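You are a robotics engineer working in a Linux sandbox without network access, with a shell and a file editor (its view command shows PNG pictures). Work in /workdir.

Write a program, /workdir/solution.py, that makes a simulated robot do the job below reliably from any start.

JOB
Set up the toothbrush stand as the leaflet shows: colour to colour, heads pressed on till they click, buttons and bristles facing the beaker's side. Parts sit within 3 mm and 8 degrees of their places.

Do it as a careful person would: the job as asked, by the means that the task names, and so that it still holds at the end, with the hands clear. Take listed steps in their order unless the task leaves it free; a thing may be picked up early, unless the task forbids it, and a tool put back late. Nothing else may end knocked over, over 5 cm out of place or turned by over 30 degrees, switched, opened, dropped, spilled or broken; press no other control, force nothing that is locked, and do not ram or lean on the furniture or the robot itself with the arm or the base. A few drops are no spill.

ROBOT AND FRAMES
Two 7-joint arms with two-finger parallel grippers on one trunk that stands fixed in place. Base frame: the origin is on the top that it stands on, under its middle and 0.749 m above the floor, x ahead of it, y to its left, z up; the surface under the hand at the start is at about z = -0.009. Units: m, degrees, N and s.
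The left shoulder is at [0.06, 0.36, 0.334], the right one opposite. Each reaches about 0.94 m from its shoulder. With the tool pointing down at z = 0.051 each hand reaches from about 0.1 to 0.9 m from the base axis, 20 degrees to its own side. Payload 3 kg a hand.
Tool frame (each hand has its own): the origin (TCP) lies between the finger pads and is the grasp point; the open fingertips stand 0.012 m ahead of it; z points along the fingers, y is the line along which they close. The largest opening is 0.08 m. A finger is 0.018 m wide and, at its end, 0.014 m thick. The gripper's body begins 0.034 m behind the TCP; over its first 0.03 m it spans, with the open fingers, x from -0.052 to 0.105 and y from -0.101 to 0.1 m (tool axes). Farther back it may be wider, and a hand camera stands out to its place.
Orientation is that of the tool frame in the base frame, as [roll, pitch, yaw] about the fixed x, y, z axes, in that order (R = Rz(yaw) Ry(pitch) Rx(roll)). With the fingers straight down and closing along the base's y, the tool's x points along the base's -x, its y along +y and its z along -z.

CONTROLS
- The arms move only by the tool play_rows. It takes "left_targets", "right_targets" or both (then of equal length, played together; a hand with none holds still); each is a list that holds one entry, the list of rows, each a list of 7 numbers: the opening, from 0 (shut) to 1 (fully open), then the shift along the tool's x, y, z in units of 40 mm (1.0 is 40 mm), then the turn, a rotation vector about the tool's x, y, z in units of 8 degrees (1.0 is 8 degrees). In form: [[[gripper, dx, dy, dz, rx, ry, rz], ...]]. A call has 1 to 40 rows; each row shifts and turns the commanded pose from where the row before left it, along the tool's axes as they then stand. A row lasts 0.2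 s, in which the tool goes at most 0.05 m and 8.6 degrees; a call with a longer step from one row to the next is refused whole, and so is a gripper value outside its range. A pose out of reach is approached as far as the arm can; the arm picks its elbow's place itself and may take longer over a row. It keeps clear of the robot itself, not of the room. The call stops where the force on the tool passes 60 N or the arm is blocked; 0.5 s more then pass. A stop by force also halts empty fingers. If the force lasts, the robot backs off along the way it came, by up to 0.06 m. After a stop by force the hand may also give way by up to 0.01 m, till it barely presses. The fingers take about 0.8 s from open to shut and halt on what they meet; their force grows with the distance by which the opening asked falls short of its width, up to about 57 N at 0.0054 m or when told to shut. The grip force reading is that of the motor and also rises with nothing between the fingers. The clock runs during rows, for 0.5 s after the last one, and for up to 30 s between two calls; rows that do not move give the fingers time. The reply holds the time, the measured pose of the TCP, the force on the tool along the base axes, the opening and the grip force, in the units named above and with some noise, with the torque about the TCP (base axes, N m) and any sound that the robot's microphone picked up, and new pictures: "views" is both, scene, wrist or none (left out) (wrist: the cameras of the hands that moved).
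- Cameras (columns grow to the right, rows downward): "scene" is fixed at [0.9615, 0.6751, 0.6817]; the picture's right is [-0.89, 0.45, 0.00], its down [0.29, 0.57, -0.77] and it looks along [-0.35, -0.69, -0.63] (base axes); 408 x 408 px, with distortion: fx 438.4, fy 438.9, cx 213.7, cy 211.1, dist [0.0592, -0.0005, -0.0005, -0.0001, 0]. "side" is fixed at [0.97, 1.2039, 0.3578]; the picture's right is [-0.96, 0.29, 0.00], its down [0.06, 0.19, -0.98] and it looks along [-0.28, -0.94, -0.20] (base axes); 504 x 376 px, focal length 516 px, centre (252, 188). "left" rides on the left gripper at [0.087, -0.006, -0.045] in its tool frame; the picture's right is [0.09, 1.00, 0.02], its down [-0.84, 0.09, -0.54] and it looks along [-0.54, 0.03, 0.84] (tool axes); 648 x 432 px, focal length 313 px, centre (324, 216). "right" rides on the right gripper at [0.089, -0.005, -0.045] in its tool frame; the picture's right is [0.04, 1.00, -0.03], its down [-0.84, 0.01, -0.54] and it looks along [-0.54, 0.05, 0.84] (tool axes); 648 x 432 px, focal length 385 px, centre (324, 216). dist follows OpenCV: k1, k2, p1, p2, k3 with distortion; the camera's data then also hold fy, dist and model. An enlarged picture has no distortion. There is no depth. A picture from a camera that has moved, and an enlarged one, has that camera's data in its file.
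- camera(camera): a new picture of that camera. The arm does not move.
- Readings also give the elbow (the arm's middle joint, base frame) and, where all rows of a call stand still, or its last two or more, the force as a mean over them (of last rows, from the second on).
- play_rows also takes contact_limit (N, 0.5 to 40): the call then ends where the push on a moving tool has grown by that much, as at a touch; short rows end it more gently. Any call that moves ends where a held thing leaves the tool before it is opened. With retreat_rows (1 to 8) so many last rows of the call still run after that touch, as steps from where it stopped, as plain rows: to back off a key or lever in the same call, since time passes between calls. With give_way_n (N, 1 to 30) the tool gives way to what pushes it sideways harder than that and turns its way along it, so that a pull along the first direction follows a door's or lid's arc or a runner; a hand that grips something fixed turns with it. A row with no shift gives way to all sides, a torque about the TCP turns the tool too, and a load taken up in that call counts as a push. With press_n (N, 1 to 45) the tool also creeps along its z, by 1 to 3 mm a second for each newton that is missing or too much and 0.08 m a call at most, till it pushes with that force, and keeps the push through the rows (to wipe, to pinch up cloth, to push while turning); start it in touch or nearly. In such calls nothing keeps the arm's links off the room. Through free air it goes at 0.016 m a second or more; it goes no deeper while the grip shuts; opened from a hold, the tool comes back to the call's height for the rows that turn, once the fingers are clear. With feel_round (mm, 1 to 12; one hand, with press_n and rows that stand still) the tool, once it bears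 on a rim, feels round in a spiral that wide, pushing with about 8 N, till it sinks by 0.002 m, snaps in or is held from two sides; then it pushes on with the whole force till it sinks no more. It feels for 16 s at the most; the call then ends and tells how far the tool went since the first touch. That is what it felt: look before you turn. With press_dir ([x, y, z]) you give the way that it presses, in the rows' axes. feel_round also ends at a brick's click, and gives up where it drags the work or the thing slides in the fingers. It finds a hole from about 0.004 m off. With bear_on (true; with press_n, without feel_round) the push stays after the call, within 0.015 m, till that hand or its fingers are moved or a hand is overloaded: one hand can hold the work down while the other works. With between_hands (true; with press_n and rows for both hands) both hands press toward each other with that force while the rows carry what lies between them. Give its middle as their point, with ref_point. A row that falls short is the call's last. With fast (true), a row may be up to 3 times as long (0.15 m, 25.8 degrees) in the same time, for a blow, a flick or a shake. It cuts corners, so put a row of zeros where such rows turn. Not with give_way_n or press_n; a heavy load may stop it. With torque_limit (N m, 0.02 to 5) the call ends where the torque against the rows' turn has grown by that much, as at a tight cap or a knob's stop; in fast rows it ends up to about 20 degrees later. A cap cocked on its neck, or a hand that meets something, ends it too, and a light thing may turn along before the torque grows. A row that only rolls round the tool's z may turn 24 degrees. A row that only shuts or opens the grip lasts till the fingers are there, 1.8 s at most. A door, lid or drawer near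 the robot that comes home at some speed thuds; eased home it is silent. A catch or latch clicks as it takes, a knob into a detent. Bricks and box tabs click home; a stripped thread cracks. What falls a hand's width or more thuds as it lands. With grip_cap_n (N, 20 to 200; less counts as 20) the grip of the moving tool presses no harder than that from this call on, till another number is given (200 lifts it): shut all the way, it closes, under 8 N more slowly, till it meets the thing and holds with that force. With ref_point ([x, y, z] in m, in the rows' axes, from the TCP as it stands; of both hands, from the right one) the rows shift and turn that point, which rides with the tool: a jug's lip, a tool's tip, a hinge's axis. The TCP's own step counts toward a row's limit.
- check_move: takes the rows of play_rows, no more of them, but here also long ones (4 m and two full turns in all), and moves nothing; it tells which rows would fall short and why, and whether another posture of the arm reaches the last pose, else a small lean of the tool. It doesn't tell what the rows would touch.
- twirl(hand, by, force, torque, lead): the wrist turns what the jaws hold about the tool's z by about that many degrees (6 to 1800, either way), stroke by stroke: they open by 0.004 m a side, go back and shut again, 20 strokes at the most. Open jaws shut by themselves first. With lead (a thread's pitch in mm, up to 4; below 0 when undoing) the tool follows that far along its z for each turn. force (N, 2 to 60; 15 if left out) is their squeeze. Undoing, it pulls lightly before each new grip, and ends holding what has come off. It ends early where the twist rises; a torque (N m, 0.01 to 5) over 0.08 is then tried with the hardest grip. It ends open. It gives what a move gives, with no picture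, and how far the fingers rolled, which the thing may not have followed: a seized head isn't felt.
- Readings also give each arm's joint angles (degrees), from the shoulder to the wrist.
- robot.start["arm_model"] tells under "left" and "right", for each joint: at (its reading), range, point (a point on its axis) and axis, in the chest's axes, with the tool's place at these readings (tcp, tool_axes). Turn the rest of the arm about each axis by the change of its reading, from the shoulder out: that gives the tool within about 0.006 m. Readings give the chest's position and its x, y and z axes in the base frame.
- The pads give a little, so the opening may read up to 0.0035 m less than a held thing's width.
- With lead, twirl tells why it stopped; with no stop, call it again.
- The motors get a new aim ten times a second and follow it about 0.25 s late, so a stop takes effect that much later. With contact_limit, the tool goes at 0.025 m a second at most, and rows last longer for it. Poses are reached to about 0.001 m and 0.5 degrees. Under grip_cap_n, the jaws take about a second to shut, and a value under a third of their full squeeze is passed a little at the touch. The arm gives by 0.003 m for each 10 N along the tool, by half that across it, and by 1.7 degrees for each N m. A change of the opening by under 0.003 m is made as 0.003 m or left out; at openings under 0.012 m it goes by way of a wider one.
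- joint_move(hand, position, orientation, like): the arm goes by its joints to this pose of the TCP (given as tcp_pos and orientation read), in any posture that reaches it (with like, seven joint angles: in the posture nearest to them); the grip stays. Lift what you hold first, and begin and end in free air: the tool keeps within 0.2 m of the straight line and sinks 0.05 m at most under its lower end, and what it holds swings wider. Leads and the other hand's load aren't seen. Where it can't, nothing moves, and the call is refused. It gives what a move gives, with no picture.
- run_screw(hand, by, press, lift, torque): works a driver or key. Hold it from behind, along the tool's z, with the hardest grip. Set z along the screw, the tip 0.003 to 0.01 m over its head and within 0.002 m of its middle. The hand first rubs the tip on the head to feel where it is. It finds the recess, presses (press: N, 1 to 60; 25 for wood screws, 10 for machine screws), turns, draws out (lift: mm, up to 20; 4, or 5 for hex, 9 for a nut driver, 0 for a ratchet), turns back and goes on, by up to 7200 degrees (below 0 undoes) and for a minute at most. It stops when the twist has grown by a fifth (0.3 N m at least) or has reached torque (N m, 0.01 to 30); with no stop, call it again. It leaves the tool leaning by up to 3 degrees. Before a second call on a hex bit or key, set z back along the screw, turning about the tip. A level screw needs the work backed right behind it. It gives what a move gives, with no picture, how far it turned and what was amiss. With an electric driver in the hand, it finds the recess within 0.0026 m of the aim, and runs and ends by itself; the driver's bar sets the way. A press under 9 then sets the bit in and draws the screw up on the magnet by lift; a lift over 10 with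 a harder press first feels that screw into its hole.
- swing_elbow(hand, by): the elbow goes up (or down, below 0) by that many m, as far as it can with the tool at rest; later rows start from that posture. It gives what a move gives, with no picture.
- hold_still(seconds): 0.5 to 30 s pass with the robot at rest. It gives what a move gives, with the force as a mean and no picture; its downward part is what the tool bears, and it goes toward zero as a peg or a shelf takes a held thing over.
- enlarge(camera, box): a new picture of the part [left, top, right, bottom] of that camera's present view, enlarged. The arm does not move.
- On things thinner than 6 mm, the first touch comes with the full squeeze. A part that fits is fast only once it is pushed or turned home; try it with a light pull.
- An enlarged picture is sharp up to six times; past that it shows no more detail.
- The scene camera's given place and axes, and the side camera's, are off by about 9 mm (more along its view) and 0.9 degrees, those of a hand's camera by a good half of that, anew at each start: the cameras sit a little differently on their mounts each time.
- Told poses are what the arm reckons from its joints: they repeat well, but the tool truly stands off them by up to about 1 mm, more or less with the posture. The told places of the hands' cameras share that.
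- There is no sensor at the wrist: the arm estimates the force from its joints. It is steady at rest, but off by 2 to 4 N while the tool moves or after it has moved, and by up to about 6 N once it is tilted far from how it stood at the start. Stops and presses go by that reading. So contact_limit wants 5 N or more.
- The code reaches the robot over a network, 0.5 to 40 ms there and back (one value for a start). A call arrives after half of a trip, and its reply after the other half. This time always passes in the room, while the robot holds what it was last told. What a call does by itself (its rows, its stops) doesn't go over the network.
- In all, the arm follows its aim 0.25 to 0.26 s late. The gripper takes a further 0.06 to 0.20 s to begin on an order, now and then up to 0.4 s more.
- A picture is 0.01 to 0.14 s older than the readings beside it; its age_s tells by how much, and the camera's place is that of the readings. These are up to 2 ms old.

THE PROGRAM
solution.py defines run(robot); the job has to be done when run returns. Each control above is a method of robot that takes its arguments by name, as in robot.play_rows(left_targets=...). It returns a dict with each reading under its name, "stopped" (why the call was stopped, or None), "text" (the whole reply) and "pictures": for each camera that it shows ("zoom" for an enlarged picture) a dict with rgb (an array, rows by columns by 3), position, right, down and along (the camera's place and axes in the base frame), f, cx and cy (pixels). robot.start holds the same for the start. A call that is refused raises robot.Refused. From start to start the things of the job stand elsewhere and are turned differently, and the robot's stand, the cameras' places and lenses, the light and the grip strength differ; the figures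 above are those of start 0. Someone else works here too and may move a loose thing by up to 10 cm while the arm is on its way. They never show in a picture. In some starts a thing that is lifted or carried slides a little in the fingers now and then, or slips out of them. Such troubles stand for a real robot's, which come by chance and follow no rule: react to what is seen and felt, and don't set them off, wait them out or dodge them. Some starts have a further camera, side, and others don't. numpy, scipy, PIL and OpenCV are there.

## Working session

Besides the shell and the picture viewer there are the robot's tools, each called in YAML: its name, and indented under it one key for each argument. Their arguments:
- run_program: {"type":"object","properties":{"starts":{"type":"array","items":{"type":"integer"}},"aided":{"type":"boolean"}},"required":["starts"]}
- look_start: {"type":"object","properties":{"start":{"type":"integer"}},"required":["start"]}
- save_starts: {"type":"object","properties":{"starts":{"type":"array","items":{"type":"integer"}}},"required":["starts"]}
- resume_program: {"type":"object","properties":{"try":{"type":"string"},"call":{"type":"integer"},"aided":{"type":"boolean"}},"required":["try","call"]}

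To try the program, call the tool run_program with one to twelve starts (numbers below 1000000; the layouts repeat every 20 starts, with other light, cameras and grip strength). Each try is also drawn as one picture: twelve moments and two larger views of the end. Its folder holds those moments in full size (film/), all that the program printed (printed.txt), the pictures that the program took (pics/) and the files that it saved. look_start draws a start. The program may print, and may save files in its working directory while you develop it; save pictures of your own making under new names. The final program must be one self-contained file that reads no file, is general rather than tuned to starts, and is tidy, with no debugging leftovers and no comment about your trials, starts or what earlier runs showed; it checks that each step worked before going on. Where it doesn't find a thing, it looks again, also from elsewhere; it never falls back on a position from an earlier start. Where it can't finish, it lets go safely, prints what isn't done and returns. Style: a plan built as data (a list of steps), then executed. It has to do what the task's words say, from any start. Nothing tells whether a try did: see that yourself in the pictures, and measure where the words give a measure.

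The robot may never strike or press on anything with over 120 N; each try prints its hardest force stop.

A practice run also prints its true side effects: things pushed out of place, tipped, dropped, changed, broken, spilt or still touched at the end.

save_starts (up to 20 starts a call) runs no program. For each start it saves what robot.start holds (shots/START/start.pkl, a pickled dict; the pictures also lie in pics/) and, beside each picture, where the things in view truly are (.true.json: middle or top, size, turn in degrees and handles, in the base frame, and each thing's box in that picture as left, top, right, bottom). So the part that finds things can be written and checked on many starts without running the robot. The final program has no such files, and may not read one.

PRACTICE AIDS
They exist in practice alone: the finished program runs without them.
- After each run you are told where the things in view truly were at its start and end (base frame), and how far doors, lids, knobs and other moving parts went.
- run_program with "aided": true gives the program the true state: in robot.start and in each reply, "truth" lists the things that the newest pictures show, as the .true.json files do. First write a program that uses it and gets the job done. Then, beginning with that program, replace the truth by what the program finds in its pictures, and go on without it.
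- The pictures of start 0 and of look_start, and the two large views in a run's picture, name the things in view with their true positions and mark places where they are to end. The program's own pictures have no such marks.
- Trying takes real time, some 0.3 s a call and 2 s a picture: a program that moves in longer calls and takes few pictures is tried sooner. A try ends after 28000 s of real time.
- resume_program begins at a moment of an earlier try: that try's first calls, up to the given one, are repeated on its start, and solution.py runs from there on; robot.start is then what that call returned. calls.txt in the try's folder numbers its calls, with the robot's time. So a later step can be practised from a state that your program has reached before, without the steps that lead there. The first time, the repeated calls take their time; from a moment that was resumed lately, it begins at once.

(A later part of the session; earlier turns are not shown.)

```bash
cd /workdir && cat src/00_head.py src/10_shapes.py src/15_body.py
```

```text
"""Sets up the toothbrush stand: handles, marker rings, brush heads, beaker and toothpaste."""
import itertools
from collections import Counter, namedtuple
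from contextlib import suppress

import cv2
import numpy as np
from scipy.optimize import least_squares
from scipy.spatial import cKDTree
from scipy.spatial.transform import Rotation

MM = 0.001
UP = np.array([0.0, 0.0, 1.0])


class Setback(Exception):
    """A step did not go as planned."""


# ---------------------------------------------------------------- geometry

def unit(v):
    v = np.asarray(v, float)
    return v / np.maximum(np.linalg.norm(v, axis=-1, keepdims=True), 1e-12)


def wrap(angle, period=360.0):
    return (angle + period / 2) % period - period / 2


def heading(v):
    return np.degrees(np.arctan2(v[1], v[0]))


def angle_between(a, b):
    return np.degrees(np.arccos(np.clip(unit(a) @ unit(b), -1, 1)))


def frame(origin=(0, 0, 0), axes=np.eye(3)):
    pose = np.eye(4)
    pose[:3, :3], pose[:3, 3] = axes, origin
    return pose


def shift(x=0.0, y=0.0, z=0.0):
    return frame((x, y, z))


def turn(x=0.0, y=0.0, z=0.0):
    """The turn by a rotation vector in degrees."""
    return frame(axes=cv2.Rodrigues(np.radians([x, y, z], dtype=float))[0])


def turn_of(pose):
    return Rotation.from_matrix(pose[:3, :3]).as_rotvec(degrees=True)


def upright(pose):
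    return shift(*pose[:3, 3]) @ turn(z=heading(pose[:3, 0]))


def nudge(six):
    return shift(*six[:3]) @ turn(*six[3:6])


def carry(pose, points):
    return np.asarray(points) @ pose[:3, :3].T + pose[:3, 3]


def sized(factor):
    return np.diag([factor, factor, factor, 1.0])


def distance(a, b):
    return np.linalg.norm(np.subtract(a, b), axis=-1)


def ramp(x, low, high):
    return np.clip((x - low) / (high - low), 0, 1)


inverse = np.linalg.inv


# ---------------------------------------------------------------- shapes
# All shapes are in mm at their nominal size: z runs up from the foot, x is the way a part faces.

COLOURS = ("teal", "orange", "purple", "yellow")


class Loft:
    """A solid of oval sections (z, half depth, half width, drawn as an edge?), listed round its skin."""

    def __init__(self, sections, place=np.eye(4), bore=None):
        self.z, self.a, self.b, self.sharp = np.array(sections, float).T
        self.place, self.bore = place, bore
        self.outer = slice(0, int(np.argmax(self.z)) + 1)

    def point(self, i, t, angle):
        z, a, b = (v[i] + t * (v[i + 1] - v[i]) for v in (self.z, self.a, self.b))
        return np.stack(np.broadcast_arrays(a * np.cos(angle), b * np.sin(angle), z), -1)

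    def facing(self, i, t, angle, eye):
        """The cosine between the skin's normal and the way to the eye."""
        here = self.point(i, t, angle)
        normal = np.cross(self.point(i, t, angle + 1e-4) - here, self.point(i, t + 1e-4, angle) - here)
        return (unit(normal * 1e8) * unit(eye - here)).sum(-1)

    def holds(self, points):
        x, y, z = np.moveaxis(carry(inverse(self.place), points), -1, 0)
        a, b = (np.interp(z, self.z[self.outer], v[self.outer], 1e-6, 1e-6) + 1e-6 for v in (self.a, self.b))
        inside = (x / a) ** 2 + (y / b) ** 2 < 0.94
        if self.bore:
            inside &= (z < self.bore[0]) | (np.hypot(x, y) > a - self.bore[1])
        return inside

    def edges(self, eye, pitch):
        """Points and directions of the outline and the sharp rims as seen from the eye."""
        eye = carry(inverse(self.place), eye)
        points, ahead = [], []
        sweep = np.linspace(0, 2 * np.pi, 145)
        last = len(self.z) - 1
        for i in range(last):
            count = int(abs(self.z[i + 1] - self.z[i]) / pitch + 0.5)
            if count == 0 or self.z[i + 1] < self.z[i]:
                continue
            t = (np.arange(count) + 0.5) / count
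            face = self.facing(i, t[:, None], sweep, eye)
            row, col = np.nonzero(face[:, 1:] * face[:, :-1] < 0)
            angle = sweep[col] + sweep[1] * face[row, col] / (face[row, col] - face[row, col + 1])
            points.append(self.point(i, t[row], angle))
            ahead.append(self.point(i, t[row] + 0.01, angle))
        for i in np.flatnonzero(self.sharp):
            angle = np.linspace(0, 2 * np.pi, max(16, int(np.pi * (self.a[i] + self.b[i]) / pitch)), False)
            sides = [(j, t) for j, t in ((i - 1, 1.0), (i, 0.0)) if 0 <= j < last]
            angle = angle[np.max([self.facing(j, t, angle, eye) for j, t in sides], 0) > 0]
            points.append(self.point(*sides[0], angle))
            ahead.append(self.point(*sides[0], angle + 0.01))
        points, ahead = (carry(self.place, np.concatenate(v)) for v in (points, ahead))
        return points, unit(ahead - points)

    def skin(self, pitch):
        found = []
        for i in range(len(self.z) - 1):
            length = np.hypot(self.z[i + 1] - self.z[i], self.b[i + 1] - self.b[i])
            for t in np.linspace(0, 1, int(length / pitch) + 1, False):
                radius = self.b[i] + t * (self.b[i + 1] - self.b[i])
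                count = 4 * int(1.6 * radius / pitch + 1.5)
                found.append(self.point(i, t, np.linspace(0, 2 * np.pi, count, False)))
        return carry(self.place, np.concatenate(found))


class Shape:
    """Solids, and lines printed on them (each a pair: points in order, their normals)."""

    def __init__(self, lofts, lines=(), pitch=2.0):
        self.lofts, self.lines, self.pitch = lofts, lines, pitch
        if lofts:
            self.skin = np.concatenate([loft.skin(4.0) for loft in lofts])
            self.height = self.skin[:, 2].max()

    def edges(self, eye):
        found = [loft.edges(eye, self.pitch) for loft in self.lofts]
        for points, normals in self.lines:
            seen = (unit(eye - points) * normals).sum(-1) > 0.12
            found.append((points[seen], unit(np.gradient(points, axis=0))[seen]))
        points, ways = (np.concatenate(v) for v in zip(*found))
        if self.lofts:
            steps = np.geomspace(0.7, self.height * 1.1 + 15, 36)
            rays = points[:, None] + unit(eye - points)[:, None] * steps[:, None]
            hidden = np.any([loft.holds(rays).any(1) for loft in self.lofts], 0)
            points, ways = points[~hidden], ways[~hidden]
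        return points, ways


def oval(x, y, a, b):
    angle = np.linspace(0, 2 * np.pi, int(1.2 * (a + b)), False)
    return np.stack([x + a * np.cos(angle), y + b * np.sin(angle), 0 * angle], -1), UP


def straight(start, end):
    return np.linspace(start, end, int(np.linalg.norm(np.subtract(end, start)) / 5)), UP


def sides(half_x, half_y, corner):
    """The four sides of a rectangle, short of its corners."""
    x, y = half_x - corner, half_y - corner
    return ([straight((s * half_x, -y, 0), (s * half_x, y, 0)) for s in (-1, 1)]
            + [straight((-x, s * half_y, 0), (x, s * half_y, 0)) for s in (-1, 1)])


def border(half_x, half_y, z=0.0, count=6, extent=0.85):
    """Points along the sides of a rectangle."""
    along = np.linspace(-extent, extent, count)
    return np.array([(s * half_x, t * half_y, z) for s in (-1, 1) for t in along]
                    + [(t * half_x, s * half_y, z) for s in (-1, 1) for t in along])


def circle(radius, z, count=8):
    angle = np.linspace(0, 2 * np.pi, count, False)
    return np.stack([radius * np.cos(angle), radius * np.sin(angle), 0 * angle + z], -1)


def grid(xs, ys, zs):
    return np.array(list(itertools.product(xs, ys, zs)), float)


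# The stand's frame lies in the middle of its top face, with x toward the beaker's side.
STAND_HALF = (68.0, 120.0)
STAND_HEIGHT = 28.0
SOCKETS = [(-40.0, y) for y in (-87.0, -29.0, 29.0, 87.0)]
WELLS = {"beaker": (30.0, -58.0, 27.6), "tube": (30.0, 58.0, 16.6)}
DEPTHS = {"handle": 19.8, "beaker": 11.3, "tube": 16.0}
STATIONS = {"ring": 118.0, "head": 127.3}
STAND = Shape([], [oval(x, y, 19.3, 21.3) for x, y in SOCKETS]
              + [oval(x, y, r, r) for x, y, r in WELLS.values()] + sides(*STAND_HALF, 16))

# A tray's frame lies in the middle of its rim's top, the leaflet's in the middle of its lower edge.
TRAY_HALF = (125.0, 100.0)
TRAY_RIM, TRAY_FLOOR = 11.5 * MM, 4 * MM
TRAY = Shape([], sides(*TRAY_HALF, 20))
LEAFLET = Shape([], [straight((0, -205, 0), (0, 205, 0))] + [straight((0, y, 0), (-260, y, 0)) for y in (-210, 210)])
LEAFLET_SLOPE = 65.0


def printed(loft, z, angle):
    z, angle = np.broadcast_arrays(np.asarray(z, float), np.radians(angle))
    a, b = (np.interp(z, loft.z, v) for v in (loft.a, loft.b))
    return (np.stack([a * np.cos(angle), b * np.sin(angle), z], -1),
            unit(np.stack([b * np.cos(angle), a * np.sin(angle), 0 * z], -1)))


def handle_shape():
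    body = Loft([(0, 0, 0, 0), (0, 11.6, 13.2, 1), (6, 12.1, 13.8, 0), (62, 12.1, 13.8, 0), (85, 12, 13.6, 0),
                 (105, 10.8, 12.3, 0), (118, 9.3, 10.8, 1), (118, 5.5, 5.5, 1), (126, 5.5, 5.5, 1),
                 (127, 4.3, 4.3, 0), (127, 2.35, 2.35, 1), (146, 2.35, 2.35, 1), (147, 1.5, 1.5, 1), (147, 0, 0, 0)])
    panel = [printed(body, np.linspace(26.3, 98.2, 48), side) for side in (-34.8, 34.8)]
    panel += [printed(body, z, np.linspace(-34.8, 34.8, 10)) for z in (26.3, 98.2)]
    return Shape([body], panel, 1.5)


SHAPES = {
    "handle": handle_shape(),
    "ring": Shape([Loft([(0, 5.9, 5.9, 0), (0, 10, 10, 1), (0.5, 10.3, 10.3, 0), (8.5, 10.3, 10.3, 0),
                         (9, 10, 10, 1), (9, 6.7, 6.7, 1), (8, 5.9, 5.9, 1), (0, 5.9, 5.9, 0)], bore=(0, 4.3))],
                  pitch=1.0),
    "head": Shape([Loft([(0, 0, 0, 0), (0, 7.5, 7.5, 1), (22.4, 7.1, 7.1, 0), (40, 3.9, 3.9, 0), (58, 3.3, 3.3, 0)]),
                   Loft([(-3.5, 0, 0, 0), (-3.5, 5, 5, 1), (-1.3, 6.8, 6.8, 1), (3.2, 6.8, 6.8, 1),
                         (3.2, 6.2, 6.2, 0), (10.6, 6.2, 6.2, 1), (10.6, 0, 0, 0)], shift(z=63.2) @ turn(y=90))],
                  pitch=1.0),
    "beaker": Shape([Loft([(0, 0, 0, 0), (0, 25.8, 25.8, 1), (75, 28.1, 28.1, 1), (75, 25.4, 25.4, 1),
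                           (4, 23.3, 23.3, 0), (4, 0, 0, 0)], bore=(4, 2.6))]),
    "tube": Shape([Loft([(0, 0, 0, 0), (0, 14.7, 14.7, 1), (21.1, 14.7, 14.7, 1), (50, 12.7, 16.8, 0),
                         (80, 8.1, 19, 0), (117, 1.3, 21.8, 0), (124, 1.3, 22, 1), (124, 0, 0, 0)])]),
}

# What each part looks like: a paint ("own" is its colour), its weight, and points that show it from most sides.
LOOKS = {
    "handle": [("own", 1.0, grid([0], [0], [8, 18, 104, 112])), ("own", 0.4, grid([0], [-10, 10], [40, 60, 80])),
               ("own", -0.3, grid([0], [-24, 24], [30, 90])), ("own", -0.3, grid([0], [0], [-20, 142])),
               ("white", 0.2, [(0, 0, 124)])],
    "ring": [("own", 1.3, circle(8.2, 6)), ("own", -1.0, circle(18, 6)), ("hole", 0.2, [(0, 0, 8)])],
    "head": [("bristle", 0.9, grid([7], [-3, 3], [62, 66])), ("bristle", -0.4, [(-2, 0, 64), (0, 0, 40)]),
             ("white", 0.5, grid([0], [0], [8, 18, 28, 40, 66])), ("white", -0.4, circle(17, 22, 4))],
    "beaker": [("ridge", 1.3, circle(26.8, 75, 16)), ("ridge", -0.5, circle(19, 75)), ("ridge", -0.5, circle(35, 75))],
    "tube": [("red", 0.8, grid([-8, 8], [-8, 8], [10])), ("white", 0.2, grid([0], [0], [60, 85, 110])),
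             ("white", 0.4, grid([0], [-18, 18], [112, 121])), ("white", -0.4, grid([0], [-30, 30], [70, 118]))],
}
# How high a part's axis is when the part lies on its side.
LYING = {"handle": 12.1, "ring": 10.3, "head": 7.4, "beaker": 27.0, "tube": 14.7}


def hand_boxes(opening):
    """The low and high corners of boxes round the hand, in the tool's frame. The first six are its fingers."""
    h = opening / 2 / MM
    finger = np.array([[(-9.2, h, -5), (9.2, h + 14.5, 12.5)], [(-10, h + 7, -13), (10, h + 20, -5)],
                       [(-10.5, h + 10, -37), (10.5, h + 26.5, -13)]])
    body = [[(-20, -101, -45), (20, 101, -35)], [(-30, -104, -150), (30, 104, -45)], [(-53, -18, -80), (-26, 18, -38)],
            [(75, -22, -78), (112, 22, -38)], [(25, -14, -102), (85, 14, -62)], [(-50, -50, -280), (50, 50, -100)]]
    return MM * np.concatenate([finger, np.sort(finger * (1, -1, 1), 1), body])


def corners_of(box):
    return grid(*np.transpose(box))
```

```bash
cd /workdir && cat src/20_vision.py src/30_search.py
```

```text
# ---------------------------------------------------------------- pictures

# A paint's hue, how far the hue may stray, and its least saturation.
PAINTS = {"teal": (172, 17, 0.34), "warm": (47, 34, 0.22), "purple": (280, 35, 0.13), "red": (355, 14, 0.4),
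          "table": (200, 38, 0.15)}
HUES = {"teal": 175, "orange": 33, "purple": 275, "yellow": 55}


def sample(image, pixels):
    """The image's values at the given (column, row) places; zero outside it."""
    flat = pixels.reshape(-1, pixels.shape[-2], 2).astype(np.float32)
    return cv2.remap(image, flat, None, cv2.INTER_LINEAR).reshape(pixels.shape[:-1] + image.shape[2:])


class View:
    """A picture with the pose of its camera."""

    def __init__(self, picture, correction=np.eye(4), fingers=()):
        self.rgb = picture["rgb"]
        axes = Rotation.from_matrix(np.transpose([picture[k] for k in ("right", "down", "along")]))
        self.told = frame(picture["position"], axes.as_matrix())
        self.pose = self.told @ correction
        self.f = picture["f"]
        self.centre = np.array([picture["cx"], picture["cy"]]) - 0.5
        self.size = np.array(self.rgb.shape[1::-1])
        self.fingers = fingers
        self._slopes, self._paints = None, {}
        self.hide(np.zeros((0, 3)))

    def hide(self, points, walls=()):
        """Notes at each pixel from what depth on the fingers, the points and the walls cover the view."""
        def fill(solids):
            for corners in solids:
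                seen = carry(inverse(self.pose), corners)
                cv2.fillConvexPoly(self.cover, cv2.convexHull(self.pixels(seen).astype(np.int32)), seen[:, 2].mean())

        self.cover = np.full(self.rgb.shape[:2], 9, np.float32)
        fill(walls)
        seen = carry(inverse(self.pose), points)
        seen = seen[(seen[:, 2] > 0.02) & self.shows(self.pixels(seen), -40)]
        seen = seen[np.argsort(-seen[:, 2])]
        for pixel, depth in zip(np.round(self.pixels(seen)).astype(int).tolist(), seen[:, 2].tolist()):
            cv2.circle(self.cover, pixel, round(self.f * 3 * MM / depth), depth, -1)
        fill(self.fingers)

    def sees(self, seen):
        """Which of some points, given in the camera's frame, are in the picture and not covered."""
        pixels = self.pixels(seen)
        column, row = np.clip(np.round(pixels), 0, self.size - 1).astype(int).T
        return self.shows(pixels) & (seen[:, 2] > 0.02) & (seen[:, 2] < self.cover[row, column] + 4 * MM)

    def hsv(self, balance):
        rgb = cv2.GaussianBlur(self.rgb.astype(np.float32), (0, 0), 0.7)
        return cv2.cvtColor((rgb + 4) * np.float32(balance / 255), cv2.COLOR_RGB2HSV)

    def paint(self, name, balance):
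        """How much each pixel, up to 1, looks like the named paint."""
        if name not in self._paints:
            self._paints[name] = self._paint(name, balance).astype(np.float32)
        return self._paints[name]

    def _paint(self, name, balance):
        if name == "pale":
            red = cv2.GaussianBlur(self.rgb[..., 0].astype(np.float32), (0, 0), 0.7)
            usual, light = np.percentile(red[::4, ::4], (50, 99))
            return np.clip((red - usual) / (light - usual + 1), -0.2, 1) - 0.3
        hue, strength, value = cv2.split(self.hsv(balance))
        if name == "white":
            level = value * (1 - strength)
            dark, light = np.percentile(level[::3, ::3], (35, 99.7))
            return ramp(level, dark, 0.5 * (dark + light)) * ramp(strength, 0.3, 0.18)
        if name == "ridge":
            rise = cv2.morphologyEx(np.log(value + 0.1), cv2.MORPH_TOPHAT, np.ones((9, 9)))
            return cv2.dilate(ramp(rise, 0.05, 0.2) * ramp(np.abs(hue - 180), 70, 45), np.ones((3, 3)))
        if name == "hole":
            return ramp(cv2.morphologyEx(np.log(value + 0.1), cv2.MORPH_BLACKHAT, np.ones((15, 15))), 0.05, 0.3)
        if name == "bristle":
            blue = strength * ramp(np.abs(hue - 204), 35, 20)
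            return ramp(cv2.morphologyEx(blue, cv2.MORPH_TOPHAT, np.ones((21, 21))), 0.08, 0.26)
        middle, width, weakest = PAINTS[name]
        off = np.abs(wrap(hue - middle))
        return ramp(off, width + 5, width - 5) * ramp(strength, weakest - 0.08, weakest + 0.08) * ramp(value, 0.05, 0.12)

    def pixels(self, points):
        """Pixels of points in the camera's frame."""
        return self.centre + self.f * points[..., :2] / np.maximum(points[..., 2:], 0.005)

    def project(self, points):
        return self.pixels(carry(inverse(self.pose), points))

    def shows(self, pixels, margin=3):
        return np.all((pixels > margin) & (pixels < self.size - 1 - margin), -1)

    def slopes(self, pixels, normals):
        """How fast the colour changes along the normals, less what it changes across them."""
        if self._slopes is None:
            smooth = cv2.GaussianBlur(np.log(self.rgb.astype(np.float32) + 40), (0, 0), 1.0)
            self._slopes = [cv2.Sobel(smooth, -1, *order, scale=0.125) for order in ((1, 0), (0, 1))]
        gx, gy = (sample(g, pixels) for g in self._slopes)
        nx, ny = normals[..., :1], normals[..., 1:]
        along = np.linalg.norm(gx * nx + gy * ny, axis=-1)
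        return np.maximum(along - np.linalg.norm(gy * nx - gx * ny, axis=-1), 0)


def outline(view, shape, to_camera):
    """The edge points of a shape that a view shows, with their pixels and their normals there."""
    points, ways = shape.edges(inverse(to_camera)[:3, 3])
    pixels = view.pixels(carry(to_camera, points))
    normals = unit(view.pixels(carry(to_camera, points + 0.05 * ways)) - pixels)[:, ::-1] * (1, -1)
    keep = view.sees(carry(to_camera, points))
    return points[keep], pixels[keep], normals[keep]


def edges_near(view, pixels, normals, reach, count=5):
    """The strongest edges of the picture along each normal: their offsets in pixels and weights."""
    steps = np.arange(-int(reach) - 1, int(reach) + 2)
    slope = view.slopes(pixels[:, None] + normals[:, None] * steps[:, None], normals[:, None])
    before, here, after = slope[:, :-2], slope[:, 1:-1], slope[:, 2:]
    peak = np.where((here > before) & (here >= after), here, 0)
    offset = steps[1:-1] + np.clip(0.5 * (after - before) / np.maximum(2 * here - before - after, 1e-6), -1, 1)
    best = np.argsort(-peak, 1)[:, :count]
    peak, offset = np.take_along_axis(peak, best, 1), np.take_along_axis(offset, best, 1)
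    return offset, peak ** 2 / (peak ** 2 + 0.04 ** 2)


def align(views, shape, to_camera, spread, reach, first=0.0):
    """Fits a shape's edges to those in pictures.

    to_camera(x, view) places the shape for the unknowns x, which are expected within spread of zero;
    reach is how far off the edges may be at first.
    Returns x, the share of the outline that lies on an edge, and the doubt left in x.
    """
    spread = np.asarray(spread, float)
    x, share, normal = np.zeros(len(spread)) + first, 0.0, np.eye(len(spread))
    for width in reach * np.array([1, 0.6, 0.3, 0.15, 0.05, 0]):
        rows = []
        for view in views:
            placed = to_camera(x * spread, view)
            points, pixels, normals = outline(view, shape, placed)
            if len(points) < 8:
                continue
            per_metre = view.f / np.median(carry(placed, points)[:, 2])
            sigma = max(width * per_metre, 0.15 * MM * per_metre, 0.7)
            moved = [view.pixels(carry(to_camera((x + d) * spread, view), points)) for d in np.eye(len(x)) * 1e-3]
            jacobian = ((np.array(moved) - pixels) * normals).sum(-1).T * 1e3
            offset, weight = edges_near(view, pixels, normals, min(2.5 * sigma + 2, 120))
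            rows.append((jacobian / sigma, offset / sigma, weight))
        if not rows:
            return 0 * x, 0.0, spread
        jacobian, offset, weight = (np.concatenate(v) for v in zip(*rows))
        step = np.zeros(len(x))
        for narrow in (1, 1, 1, 1.4, 1.4, 1.4) if width else (1,) * 5:
            pull = weight * np.exp(-0.5 * (narrow * (offset - (jacobian @ step)[:, None])) ** 2)
            total = pull.sum(1) + 1e-9
            trust = total / (total + 0.15)
            weighted = jacobian.T * trust * 0.25
            normal = weighted @ jacobian + np.eye(len(x))
            step = np.linalg.solve(normal, weighted @ ((pull * offset).sum(1) / total) - x)
        x += step
        share = ((np.abs(offset - (jacobian @ step)[:, None]) < 2) & (weight > 0.2)).any(1).mean()
    return x * spread, share, np.sqrt(np.diag(inverse(normal))) * spread


def align_widely(views, shape, to_camera, spread, reach, tries, enough=0.85):
    """As align, from several first guesses; keeps the best."""
    guesses = np.random.default_rng(0).normal(size=(tries, len(spread)))
    best = align(views, shape, to_camera, spread, reach)
    for first in guesses:
        if best[1] >= enough:
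            break
        best = max(best, align(views, shape, to_camera, spread, reach, first), key=lambda fit: fit[1])
    return best


# ---------------------------------------------------------------- searching

class Chart:
    """What several views agree on, as level maps of each paint."""

    def __init__(self, views, balance, low, high, cell):
        self.views, self.balance, self.cell = views, balance, cell
        self.low = np.array(low, float)
        self.counts = np.ceil((high - self.low) / cell).astype(int)
        self.clear = [np.float32(view.cover > 2) for view in views]
        self.paints, self.layers = {}, {}

    def layer(self, paint, z):
        key = paint, round(z / self.cell / 2)
        if paint not in self.paints:
            self.paints[paint] = [np.dstack([view.paint(paint, self.balance) * clear, clear])
                                  for view, clear in zip(self.views, self.clear)]
        if key not in self.layers:
            plane = np.array([[0, self.cell, self.low[0]], [self.cell, 0, self.low[1]], [0, 0, z], [0, 0, 1]])
            total = 0
            for view, image in zip(self.views, self.paints[paint]):
                lens = np.array([[view.f, 0, view.centre[0]], [0, view.f, view.centre[1]], [0, 0, 1]])
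                total = total + cv2.warpPerspective(image, lens @ inverse(view.pose)[:3] @ plane,
                                                    tuple(int(n) for n in self.counts[::-1]),
                                                    flags=cv2.INTER_LINEAR | cv2.WARP_INVERSE_MAP)
            self.layers[key] = total[..., 0] / (total[..., 1] + 0.3)
        return self.layers[key]

    def find(self, looks, scale, placings, count, apart):
        """The best places for a pattern, as pairs (score, pose).

        looks are triples (paint, weight, points in mm); each placing is tried at every cell of the chart.
        """
        rows, columns = self.counts
        best, which = np.full((rows, columns), -9, np.float32), np.zeros((rows, columns), int)
        for k, placing in enumerate(placings):
            score = np.zeros_like(best)
            for paint, weight, points in looks:
                for x, y, z in carry(placing @ sized(scale), points):
                    i, j = round(x / self.cell), round(y / self.cell)
                    if abs(i) < rows and abs(j) < columns:
                        seen = self.layer(paint, z)[max(i, 0):rows + min(i, 0), max(j, 0):columns + min(j, 0)]
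                        score[max(-i, 0):rows - max(i, 0), max(-j, 0):columns - max(j, 0)] += weight / len(points) * seen
            which[score > best] = k
            best = np.maximum(best, score)
        best, found = cv2.GaussianBlur(best, (0, 0), 1.0), []
        for _ in range(count):
            i, j = np.unravel_index(np.argmax(best), best.shape)
            found.append((float(best[i, j]), shift(*self.low + np.array([i, j]) * self.cell) @ placings[which[i, j]]))
            cv2.circle(best, (int(j), int(i)), int(apart / self.cell), -9, -1)
        return found


def fit_stand(view, pose, scale, spread, reach, tries):
    x, share, _ = align_widely([view], STAND, lambda x, v: inverse(v.pose) @ pose @ nudge(x) @ sized(scale),
                               spread, reach, tries, 0.92)
    return pose @ nudge(x), share


def find_stand(views, height):
    """The stand's rough pose and the size of a nominal mm, or None."""
    looks = [("pale", 0.7, border(58, 106)), ("pale", 0.3, np.r_[grid([-40], [-58, 0, 58], [0]), grid([0], [-20, 20, 60], [0])]),
             ("pale", -0.5, border(80, 136)), ("pale", -0.5, [(x + d, y + d, 0) for x, y in SOCKETS for d in (-4, 4)])]
    chart = Chart(views, np.ones(3), (0.1, -0.6), (0.9, 0.6), 0.004)
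    for _, pose in chart.find(looks, MM, [shift(z=height) @ turn(z=a) for a in range(0, 360, 4)], 4, 0.04):
        def to_camera(x, view, pose=pose):
            k = 7 + 2 * views.index(view)
            return shift(*x[k:k + 2]) @ inverse(view.pose) @ pose @ nudge(x) @ sized(MM * (1 + x[6]))

        spread = [0.006, 0.006, 0.004, 0.1, 0.1, 2, 0.05] + [0.004] * (2 * len(views))
        x, share, _ = align_widely(views, STAND, to_camera, spread, 0.006, 8)
        if share > 0.6:
            return pose @ nudge(x), MM * (1 + x[6])
    return None


STAND_MARKS = border(*STAND_HALF, count=3) * 0.8


def sight_stand(views, pose, scale):
    """Pairs (view, the pixels of the stand's marks) for the views that show the stand well."""
    fits = [(view, *fit_stand(view, pose, scale, [0.008] * 3 + [0.7] * 3, 0.005, 25)) for view in views]
    return [(view, view.project(carry(seen, STAND_MARKS * scale))) for view, seen, share in fits if share > 0.72]


def calibrate(sightings, touches, pose, scale):
    """The stand's pose, the size of a nominal mm and how each hand's camera truly sits.

    For each hand, sightings lists its views of the stand, and touches the height at which it felt its top.
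    """
    spread = np.array([0.02, 0.02, 0.02, 5, 0.1] + ([0.004, 0.004, 0.007] + [0.5] * 3 + [0.5 * MM] * 3) * len(sightings))

    def stand(x):
        return shift(*pose[:3, 3] + x[:3]) @ turn(z=heading(pose[:3, 0]) + x[3])

    def misses(z):
        x, found = z * spread, [z]
        for own, pairs in zip(x[5:].reshape(-1, 9), sightings):
            for view, pixels in pairs:
                eye = shift(*own[6:]) @ view.told @ nudge(own)
                seen = carry(inverse(eye) @ stand(x), STAND_MARKS * scale * (1 + x[4]))
                found.append(((view.pixels(seen) - pixels) * seen[:, 2:] / view.f / (0.6 * MM)).ravel())
        found += [[(touch + own[8] - stand(x)[2, 3]) / (0.3 * MM)] for own, touch in zip(x[5:].reshape(-1, 9), touches)]
        return np.concatenate(found)

    result = least_squares(misses, np.zeros(len(spread)), loss="soft_l1", f_scale=2)
    note("calibration", [len(s) for s in sightings], result.fun.std().round(2), touches, stand(result.x * spread)[:3, 3] * 1e3)
    if np.percentile(np.abs(result.fun), 85) > 2.5:
        raise Setback("the views of the stand do not agree")
    x = result.x * spread
    return stand(x), scale * (1 + x[4]), [nudge(own) for own in x[5:].reshape(-1, 9)]
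```

```bash
cd /workdir && cat src/35_scene.py src/40_hand.py
```

```text
# ---------------------------------------------------------------- the scene

class Part:
    """A loose part of the set. Its pose is None while its place is not known."""

    def __init__(self, kind, colour):
        self.kind, self.colour, self.shape = kind, colour, SHAPES[kind]
        self.pose, self.last, self.hue, self.seated = None, None, 44.0, False
        own = colour if colour in PAINTS else "warm"
        self.looks = [(own if paint == "own" else paint, weight, points) for paint, weight, points in LOOKS[kind]]

    def __str__(self):
        return f"{self.kind} ({self.colour})" if self.colour else self.kind

    def tilt(self):
        return angle_between(self.pose[:3, 2], UP)

    def lose(self):
        self.last, self.pose, self.seated = self.pose[:3, 3], None, False

    def swap(self, other):
        self.pose, self.hue, other.pose, other.hue = other.pose, other.hue, self.pose, self.hue


class Scene:
    """What is known of the table: the stand, the parts, and the trays and leaflet that are in the way."""

    def __init__(self, parts, stand, scale, stand_views):
        self.parts, self.stand, self.scale = parts, stand, scale
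        self.table = stand[2, 3] - STAND_HEIGHT * scale
        self.trays, self.walls, self.edge = [], [], None
        self.rims = self.leaflet = self.spots = np.zeros((0, 3))
        top = grid(np.linspace(-66, 66, 34), np.linspace(-118, 118, 60), [0])
        holes = [(x, y, 16) for x, y in SOCKETS] + list(WELLS.values())
        self.top = scale * top[np.all([np.hypot(top[:, 0] - x, top[:, 1] - y) > r + 1 for x, y, r in holes], 0)]
        well = self.colour_at(stand_views, self.on_stand(circle(10, -8) + (*WELLS["beaker"][:2], 0)))
        self.balance = well[1] / (well * (0.95, 1, 1.14))
        hues = [self.hue_at(stand_views, self.on_stand(oval(x, y, 17, 19)[0])) for x, y in SOCKETS]
        self.order = min(itertools.permutations(COLOURS),
                         key=lambda order: sum(wrap(hue - HUES[colour]) ** 2 for hue, colour in zip(hues, order)))

    def on_stand(self, points):
        return carry(self.stand @ sized(self.scale), points)

    def colour_at(self, views, points):
        found = [sample(view.rgb, view.project(points))[view.sees(carry(inverse(view.pose), points))] for view in views]
        found = np.concatenate(found + [np.full((1, 3), 255)]) + 4.0
        unclipped = 1.02 - ramp(found.max(1), 235, 255)
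        return np.average(found / found.sum(1, keepdims=True), 0, unclipped)

    def hue_at(self, views, points):
        return cv2.cvtColor(np.float32([[self.colour_at(views, points) * self.balance]]), cv2.COLOR_RGB2HSV)[0, 0, 0]

    def seat(self, part):
        """The pose in which a part is to end."""
        if part.kind in STATIONS:
            return self.parts["handle", part.colour].pose @ shift(z=STATIONS[part.kind] * self.scale)
        place = WELLS[part.kind] if part.kind in WELLS else SOCKETS[self.order.index(part.colour)]
        return self.stand @ shift(*self.scale * np.array([*place[:2], -DEPTHS[part.kind]]))

    def skin(self, part, pose=None):
        return carry(part.pose if pose is None else pose, part.shape.skin * self.scale)

    def middle(self, part, pose=None):
        return carry(part.pose if pose is None else pose, UP * part.shape.height * self.scale / 2)

    def known(self, *left_out):
        return [part for part in self.parts.values() if part.pose is not None and part not in left_out]

    def things(self, *left_out):
        """Points on everything that a touch could upset."""
        return np.concatenate([self.leaflet] + [self.skin(part) for part in self.known(*left_out)])

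    def ledges(self):
        """Points on the trays' rims and pegs and on the stand's top."""
        return np.concatenate([self.rims, carry(self.stand, self.top)])

    def ground(self, points):
        """The height of the table, tray or stand under each point."""
        height = np.full(np.shape(points)[:-1], self.table)
        surfaces = [(tray, TRAY_HALF, self.table + TRAY_FLOOR) for tray in self.trays]
        for placed, half, level in surfaces + [(self.stand @ sized(self.scale), STAND_HALF, self.stand[2, 3])]:
            height[np.all(np.abs(carry(inverse(placed), points)[..., :2]) < half, -1)] = level
        return height

    def find_furniture(self, views):
        """Finds the trays, the leaflet and bare places on the table."""
        chart = Chart(views, self.balance, (-0.1, -0.8), (1.0, 0.8), 0.005)
        looks = [("pale", 1.0, np.r_[grid([-10], np.linspace(-190, 190, 7), [0]), grid([-60, -120], [-190, 190], [0])]),
                 ("pale", -1.0, np.r_[grid([20], np.linspace(-190, 190, 7), [0]), grid([-20, -60], [-235, 235], [0])])]
        placings = [shift(z=self.table + 0.004) @ turn(z=a) @ turn(y=LEAFLET_SLOPE) for a in range(-88, 90, 4)]
        score, pose = chart.find(looks, MM, placings, 1, 0.1)[0]
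        if score > 0.3:
            def board(x):
                return shift(x[0], x[1]) @ frame(pose[:3, 3]) @ turn(z=x[2]) @ frame(axes=pose[:3, :3]) @ turn(y=x[3]) @ sized(MM * (1 + x[4]))

            x, share, _ = align_widely(views, LEAFLET, lambda x, view: inverse(view.pose) @ board(x),
                                       [0.01, 0.01, 3, 3, 0.04], 0.01, 2, 0.7)
            self.board, self.board_fit = board(x), (score, share, x)
            self.leaflet = carry(board(x), grid(np.linspace(-300, 0, 21), np.linspace(-210, 210, 29), [2]))
            self.walls = [self.leaflet]

        looks = [("table", 1.0, border(148, 120)), ("table", -1.0, border(102, 80)), ("pale", -0.5, border(60, 40))]
        placings = [shift(z=self.table + TRAY_RIM) @ turn(z=a) for a in range(0, 180, 4)]
        self.trays = []
        for score, pose in chart.find(looks, MM, placings, 4, 0.18):
            if len(self.trays) == 2 or np.any(distance(np.r_[self.leaflet, self.stand[None, :3, 3]][:, :2], pose[:2, 3]) < 0.1):
                continue

            def tray(x, pose=pose):
                return pose @ shift(x[0], x[1]) @ turn(z=x[2]) @ np.diag([MM * (1 + x[3]), MM * (1 + x[4]), MM, 1])

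            x, share, _ = align_widely(views, TRAY, lambda x, view: inverse(view.pose) @ tray(x),
                                       [0.01, 0.01, 4, 0.06, 0.06], 0.012, 4, 0.75)
            note("tray", score, share)
            if share > 0.55:
                self.trays.append(tray(x))
        rim = np.concatenate([border(125 - d, 100 - d, z, 80, 0.96) for d in (1, 4) for z in (0, -4)])
        pegs = grid([0], [-67, -22, 22, 67], [0, 4])
        self.rims = np.reshape([carry(tray, np.r_[rim, pegs]) for tray in self.trays], (-1, 3))

        bare = cv2.erode(np.uint8(chart.layer("table", self.table) > 0.35), np.ones((5, 5)))
        labels = cv2.connectedComponents(bare)[1]
        bare = np.uint8(labels == np.argmax(np.bincount(labels.ravel(), bare.ravel())))
        self.edge = cv2.convexHull(np.float32(np.argwhere(bare) * chart.cell + chart.low))
        spots = np.argwhere(cv2.erode(bare, np.ones((13, 13)))[::6, ::6]) * 6 * chart.cell + chart.low
        self.spots = np.c_[spots, np.full(len(spots), self.table)]

    def fit(self, part, pose, views, spread, reach, tries=0, pivot=None):
        """The part's pose near the given one, and the share of its outline that the views confirm."""
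        pivot = frame(self.middle(part, pose), pose[:3, :3]) if pivot is None else pivot
        local = inverse(pivot) @ pose
        slack = [0.6 * MM] * (2 * len(views) if len(views) > 1 else 0)

        def to_camera(x, view):
            k = 6 + 2 * views.index(view)
            return shift(*x[k:k + 2]) @ inverse(view.pose) @ pivot @ nudge(x) @ local @ sized(self.scale)

        x, share, _ = align_widely(views, part.shape, to_camera, [*spread, *slack], reach, tries, 0.8)
        return pivot @ nudge(x) @ local, share

    def settle(self, part):
        """Takes a part that seems nearly upright to stand flat."""
        if part.tilt() < (6 if part.kind == "ring" else 2.5):
            flat = upright(part.pose)
            part.pose = shift(*self.middle(part) - self.middle(part, flat)) @ flat

    def cover(self, views, *left_out):
        points = np.concatenate([self.things(*left_out), carry(self.stand, self.top)])
        for view in views:
            view.hide(points, self.walls)

    def likeness(self, part, pose, views):
        """How well the paints agree with the part being in that pose."""
        total = 0.0
        for paint, weight, points in part.looks:
            points = carry(pose @ sized(self.scale), points)
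            found = np.concatenate([sample(view.paint(paint, self.balance), view.project(points))
                                    [view.sees(carry(inverse(view.pose), points))] for view in views])
            total += weight * found.sum() / (len(found) + 0.5)
        return total

    def panel_match(self, part, pose, views):
        """How well a handle's white panel is seen where that pose puts it."""
        points = carry(pose @ sized(self.scale), grid([11.5], [-5, 0, 5], [32, 42, 52, 62, 70, 93]))
        total = 0.0
        for view in views:
            square = max(0.0, unit(view.pose[:3, 3] - points.mean(0)) @ pose[:3, 0])
            own = sample(view.paint(part.looks[0][0], self.balance), view.project(points))
            total += square ** 0.5 * ((0.45 - own) * view.sees(carry(inverse(view.pose), points))).mean()
        return total

    def shown(self, part, pose, views, least=0.4):
        """Those of the views that show enough of a part, the sharpest first."""
        views = [view for view in views if view.sees(carry(inverse(view.pose), self.skin(part, pose))).mean() > least]
        return sorted(views, key=lambda view: distance(view.pose[:3, 3], pose[:3, 3]) / view.f)

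    def examine(self, part, pose, views):
        """Refines a guess of a part's pose; returns how convincing it is, and the pose."""
        lean = 5 if pose[2, 2] < 0.998 or part.kind in ("ring", "beaker") else 1
        spread = [0.003, 0.003, 0.002, lean, lean, 12]
        if part.kind == "handle" and len(views) > 1:
            pose = self.fit(part, pose, views, spread, 0.004)[0]
            pose = max((pose @ turn(z=a) for a in range(0, 360, 10)), key=lambda p: self.panel_match(part, p, views))
        pose, share = self.fit(part, pose, views, spread, 0.003, 8 if len(views) == 1 else 2)
        return share * min(1.0, self.likeness(part, pose, views) / 0.45), pose

    def placings(self, part, lying):
        """The ways in which a part may rest on the table, a tray or the stand."""
        turns = {"head": range(0, 360, 30), "tube": range(0, 180, 15)}.get(part.kind, [0])
        level = self.table + TRAY_FLOOR * 0.7
        if not lying:
            return [shift(z=level) @ turn(z=a) for a in turns]
        levels = [level, self.stand[2, 3]]
        side = [shift(z=z + LYING[part.kind] * self.scale) @ turn(z=a) @ turn(y=-90) @ turn(z=roll)
                for z in levels for a in range(0, 360, 10) for roll in turns[::3]]
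        return side + [shift(z=levels[1]) @ turn(z=a) for a in turns]

    def search(self, views, centre, closer):
        """Checks the loose parts round a place, then looks there for the missing ones.

        closer(points, margin) gives an enlarged view of some points.
        """
        for part in self.known():
            self.cover(views, part)
            showing = self.shown(part, part.pose, views, 0.6)
            if not part.seated and len(showing) > 1 and self.examine(part, part.pose, showing[:4])[0] < 0.55:
                note("lost", part)
                part.lose()
        bands = self.on_stand(np.concatenate([oval(x, y, 17, 19)[0] for x, y in SOCKETS]))
        for lying, kind in itertools.product((False, True), ("handle", "tube", "beaker", "head", "ring")):
            missing = [part for part in self.parts.values() if part.kind == kind and part.pose is None]
            if missing:
                for view in views:
                    view.hide(np.concatenate([self.things(), bands]), self.walls)
                chart = Chart(views, self.balance, centre[:2] - 0.28, centre[:2] + 0.28, 0.002)
                refuted = []
                for part in missing:
                    self.find(part, chart, lying, closer, refuted if kind == "head" else [])
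        for kind in ("handle", "ring"):
            orange, yellow = self.parts[kind, "orange"], self.parts[kind, "yellow"]
            if orange.hue > yellow.hue and not (orange.seated or yellow.seated):
                orange.swap(yellow)

    def vacant(self, part, pose):
        """Whether a part could be there: over the table, and in no other thing."""
        middle = self.middle(part, pose)
        return (cv2.pointPolygonTest(self.edge, middle[:2].tolist(), True) > -0.02
                and middle[2] > self.ground(middle) - 0.012 and np.all(distance(self.things(), middle) > 0.005))

    def find(self, part, chart, lying, closer, refuted):
        self.cover(chart.views)
        centred = shift(z=-part.shape.height * self.scale / 2)
        placings = [shift(*(p @ centred)[:2, 3]) @ p for p in self.placings(part, lying)]
        guesses = [(score, guess) for score, guess in chart.find(part.looks, self.scale, placings, 9, 0.014)
                   if score > 0.25 and self.vacant(part, guess)]
        for score, guess in guesses[:5]:
            views = self.shown(part, guess, chart.views)[:4]
            if len(views) < 2 or score in refuted:
                continue
            quality, pose = self.examine(part, guess, views)
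            note(" ", part, "%.2f" % score, "%.2f" % quality, pose[:3, 3] * 1e3, pose[2, 2].round(2))
            needed = 0.7
            if quality > 0.35 and (quality < 0.75 or lying or part.kind in STATIONS):
                close = closer(self.skin(part, pose), 0.015)
                self.cover([close])
                if self.shown(part, pose, [close]):
                    views, needed = [close], 0.6
                    quality, pose = self.examine(part, pose, views)
                    note("     closer %.2f" % quality, pose[:3, 3] * 1e3, pose[2, 2].round(2))
            if quality > needed and self.vacant(part, pose):
                part.pose = pose
                self.settle(part)
                part.hue = self.hue_at(chart.views, carry(pose @ sized(self.scale), part.looks[0][2]))
                return
            refuted.append(score)


# ---------------------------------------------------------------- arms

TOOL_DOWN = frame(axes=np.diag([-1.0, 1.0, -1.0]))
FULL_OPENING = 0.08
FINGERTIP = 0.012


class Hand:
    """One arm with its gripper and camera."""

    def __init__(self, robot, name):
        self.robot, self.name = robot, name
        self.side = 1 if name == "left" else -1
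        self.shoulder = np.add(robot.start["chest position"], robot.start["arm_model"][name]["point"][0])
        self.read(robot.start)
        self.aim, self.opening = self.pose, self.width
        picture = robot.start["pictures"].get(name) or robot.camera(camera=name)["pictures"][name]
        first = View(picture)
        self.mount, self.f, self.size = inverse(self.pose) @ first.told, first.f, first.size
        self.correction = np.eye(4)
        self.load = self.held = self.release = None

    def read(self, reply):
        def own(key):
            return np.array(reply[f"{self.name}_{key}"])

        self.reply = reply
        self.pose = frame(own("tcp_pos"), Rotation.from_euler("xyz", own("orientation"), degrees=True).as_matrix())
        self.force, self.width, self.joints = own("force"), float(own("width")), own("joint angles")

    def posture(self, poses):
        """For tool poses, with the elbow up: the wrist's place, the forearm's direction, the wrist's bend and roll."""
        x, z, tip = (poses[..., :3, i] for i in (0, 2, 3))
        forearm = unit((tip - self.shoulder) * (1, 1, 0)) - 0.3 * UP
        for _ in range(6):
            outward = unit(forearm - z * (forearm * z).sum(-1, keepdims=True))
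            wrist = tip - 0.207 * z - 0.088 * outward - self.shoulder
            span = np.clip(np.linalg.norm(wrist, axis=-1, keepdims=True), 0.1, 0.719)
            at_wrist = np.arccos((span ** 2 + 0.3928 ** 2 - 0.3266 ** 2) / (2 * span * 0.3928))
            rise = np.arcsin(unit(wrist)[..., 2:]) - at_wrist - np.radians(12.1)
            forearm = unit(wrist * (1, 1, 0)) * np.cos(rise) + UP * np.sin(rise)
        bend = np.degrees(np.arctan2((forearm * outward).sum(-1), (forearm * z).sum(-1)))
        roll = np.arctan2((np.cross(outward, x) * z).sum(-1), -(outward * x).sum(-1))
        return wrist + self.shoulder, forearm, bend, wrap(self.side * np.degrees(roll) + 45) - 45

    def strain(self, poses):
        """0 for easy poses, about 1 where the arm comes to the end of its reach or of a joint."""
        wrist, _, bend, roll = self.posture(poses)
        span = np.linalg.norm(wrist - self.shoulder, axis=-1)
        near = np.linalg.norm(poses[..., :2, 3] - self.shoulder[:2], axis=-1)
        return np.max([0 * span, (span - 0.62) / 0.08, (0.32 - span) / 0.08, (40 - bend) / 22,
                       (np.abs(roll + 45) - 120) / 35, (0.33 - near) / 0.08], 0)

    def path(self, targets, step=0.045, swing=8.0):
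        """Poses in short steps along straight lines through the targets, rolling the way the wrist has room."""
        poses, roll = [self.aim], self.joints[6]
        for target in targets:
            start = poses[-1]
            change = inverse(start) @ target
            lean = unit(np.cross(UP, change[:3, 2])) * angle_between(UP, change[:3, 2])
            new_roll = self.posture(target)[3]
            expected = self.side * (roll - new_roll)
            twist = turn_of(turn(*-lean) @ change)[2]
            if abs(twist) > 10:
                twist = expected + wrap(twist - expected)
            count = int(max(np.linalg.norm(change[:3, 3]) / step, np.hypot(np.linalg.norm(lean), twist) / swing)) + 1
            poses += [start @ shift(*t * change[:3, 3]) @ turn(*t * lean) @ turn(z=t * twist)
                      for t in np.arange(1, count + 1) / count]
            roll = new_roll
        return poses

    def rows(self, poses):
        changes = [inverse(a) @ b for a, b in zip(poses, poses[1:])]
        grip = np.clip(self.opening / FULL_OPENING, 0, 1)
        rows = [np.r_[grip, c[:3, 3] / 0.04, turn_of(c) / 8].tolist() for c in changes]
        return {f"{self.name}_targets": [rows]}

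    def reaches(self, *targets):
        try:
            reply = self.robot.check_move(**self.rows(self.path(targets, 0.2, 30)))
        except self.robot.Refused:
            return False
        return "fall short" not in reply["text"]

    def play(self, poses, **options):
        """Follows the poses; returns why the arm stopped early, if it did."""
        for first in range(0, len(poses) - 1, 40):
            batch = poses[first:first + 41]
            try:
                self.read(self.robot.play_rows(**self.rows(batch), **options))
            except self.robot.Refused as refusal:
                raise Setback(f"the {self.name} arm refused a move: {refusal}") from refusal
            self.aim = self.pose if self.reply["stopped"] else batch[-1]
            if self.reply["stopped"]:
                return self.reply["stopped"]
        return None

    def move(self, *targets, step=0.045):
        """Moves through free air and comes to rest."""
        for _ in range(3):
            stopped = self.play(self.path(targets + targets[-1:] * 2, step))
            if stopped:
                raise Setback(f"the {self.name} arm {stopped}")
            miss = inverse(self.aim) @ self.pose
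            if np.linalg.norm(miss[:3, 3]) < 3 * MM and np.linalg.norm(turn_of(miss)) < 1.5:
                self.aim = self.aim @ nudge(0.3 * np.r_[miss[:3, 3], turn_of(miss)])
                return
            note("resync", miss[:3, 3] * 1e3, turn_of(miss), self.joints)
            self.aim, targets = self.pose, targets[-1:]
            if np.linalg.norm(miss[:3, 3]) > 0.04:
                break
        raise Setback(f"the {self.name} arm fell short")

    def feel(self, target, step=0.003):
        """Moves straight toward the target till something is met; returns how far short of it that was."""
        start = self.aim
        way = unit(target[:3, 3] - start[:3, 3])
        if not self.play(self.path([target], step), contact_limit=6.5):
            return 0.0
        short = (target[:3, 3] - self.pose[:3, 3]) @ way
        self.aim = shift(*-short * way) @ target
        return short

    def press(self, force, seconds):
        """Pushes along the fingers with a force; returns what was heard."""
        self.play([self.aim] * int(seconds * 5 + 1), press_n=force)
        self.aim = self.aim @ shift(z=(inverse(self.aim) @ self.pose)[2, 3])
        return self.reply.get("heard") or ""

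    def set_jaws(self, opening, **options):
        self.opening = opening
        self.play([self.aim] * 3, **options)

    def camera_pose(self, pose=None):
        return (self.pose if pose is None else pose) @ self.mount @ self.correction

    def facing(self, target, distance, bearing, dip):
        """The tool pose from which the camera looks at the target along a bearing, dipping below the level."""
        eye = self.camera_pose(np.eye(4))
        pose = turn(z=bearing) @ turn(y=dip - 90 + angle_between(eye[:3, 2], UP)) @ TOOL_DOWN
        return shift(*target - carry(pose @ eye, (0, 0, distance))) @ pose

    def picture(self, points=None, margin=0.0):
        """A picture enlarged so that it just holds the points and a margin round them."""
        low, span = np.zeros(2), self.size
        if points is not None:
            seen = carry(inverse(self.camera_pose()), np.reshape(points, (-1, 3)))
            depth = np.maximum(seen[:, 2:], 0.02)
            pixels = self.size / 2 + self.f * seen[:, :2] / depth
            first = np.clip((pixels - self.f * margin / depth).min(0), 0, self.size)
            last = np.clip((pixels + self.f * margin / depth).max(0), 0, self.size)
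            span = np.ceil(self.size * max(1 / 6, *(last - first) / self.size))
            low = np.clip(np.round((first + last - span) / 2), 0, self.size - span)
        reply = self.robot.enlarge(camera=self.name, box=[int(v) for v in (*low, *low + span)])
        fingers = [carry(self.pose, corners_of(box + [[-MM], [MM]])) for box in hand_boxes(self.width)[:6]]
        return View(reply["pictures"]["zoom"], self.correction, fingers)
```

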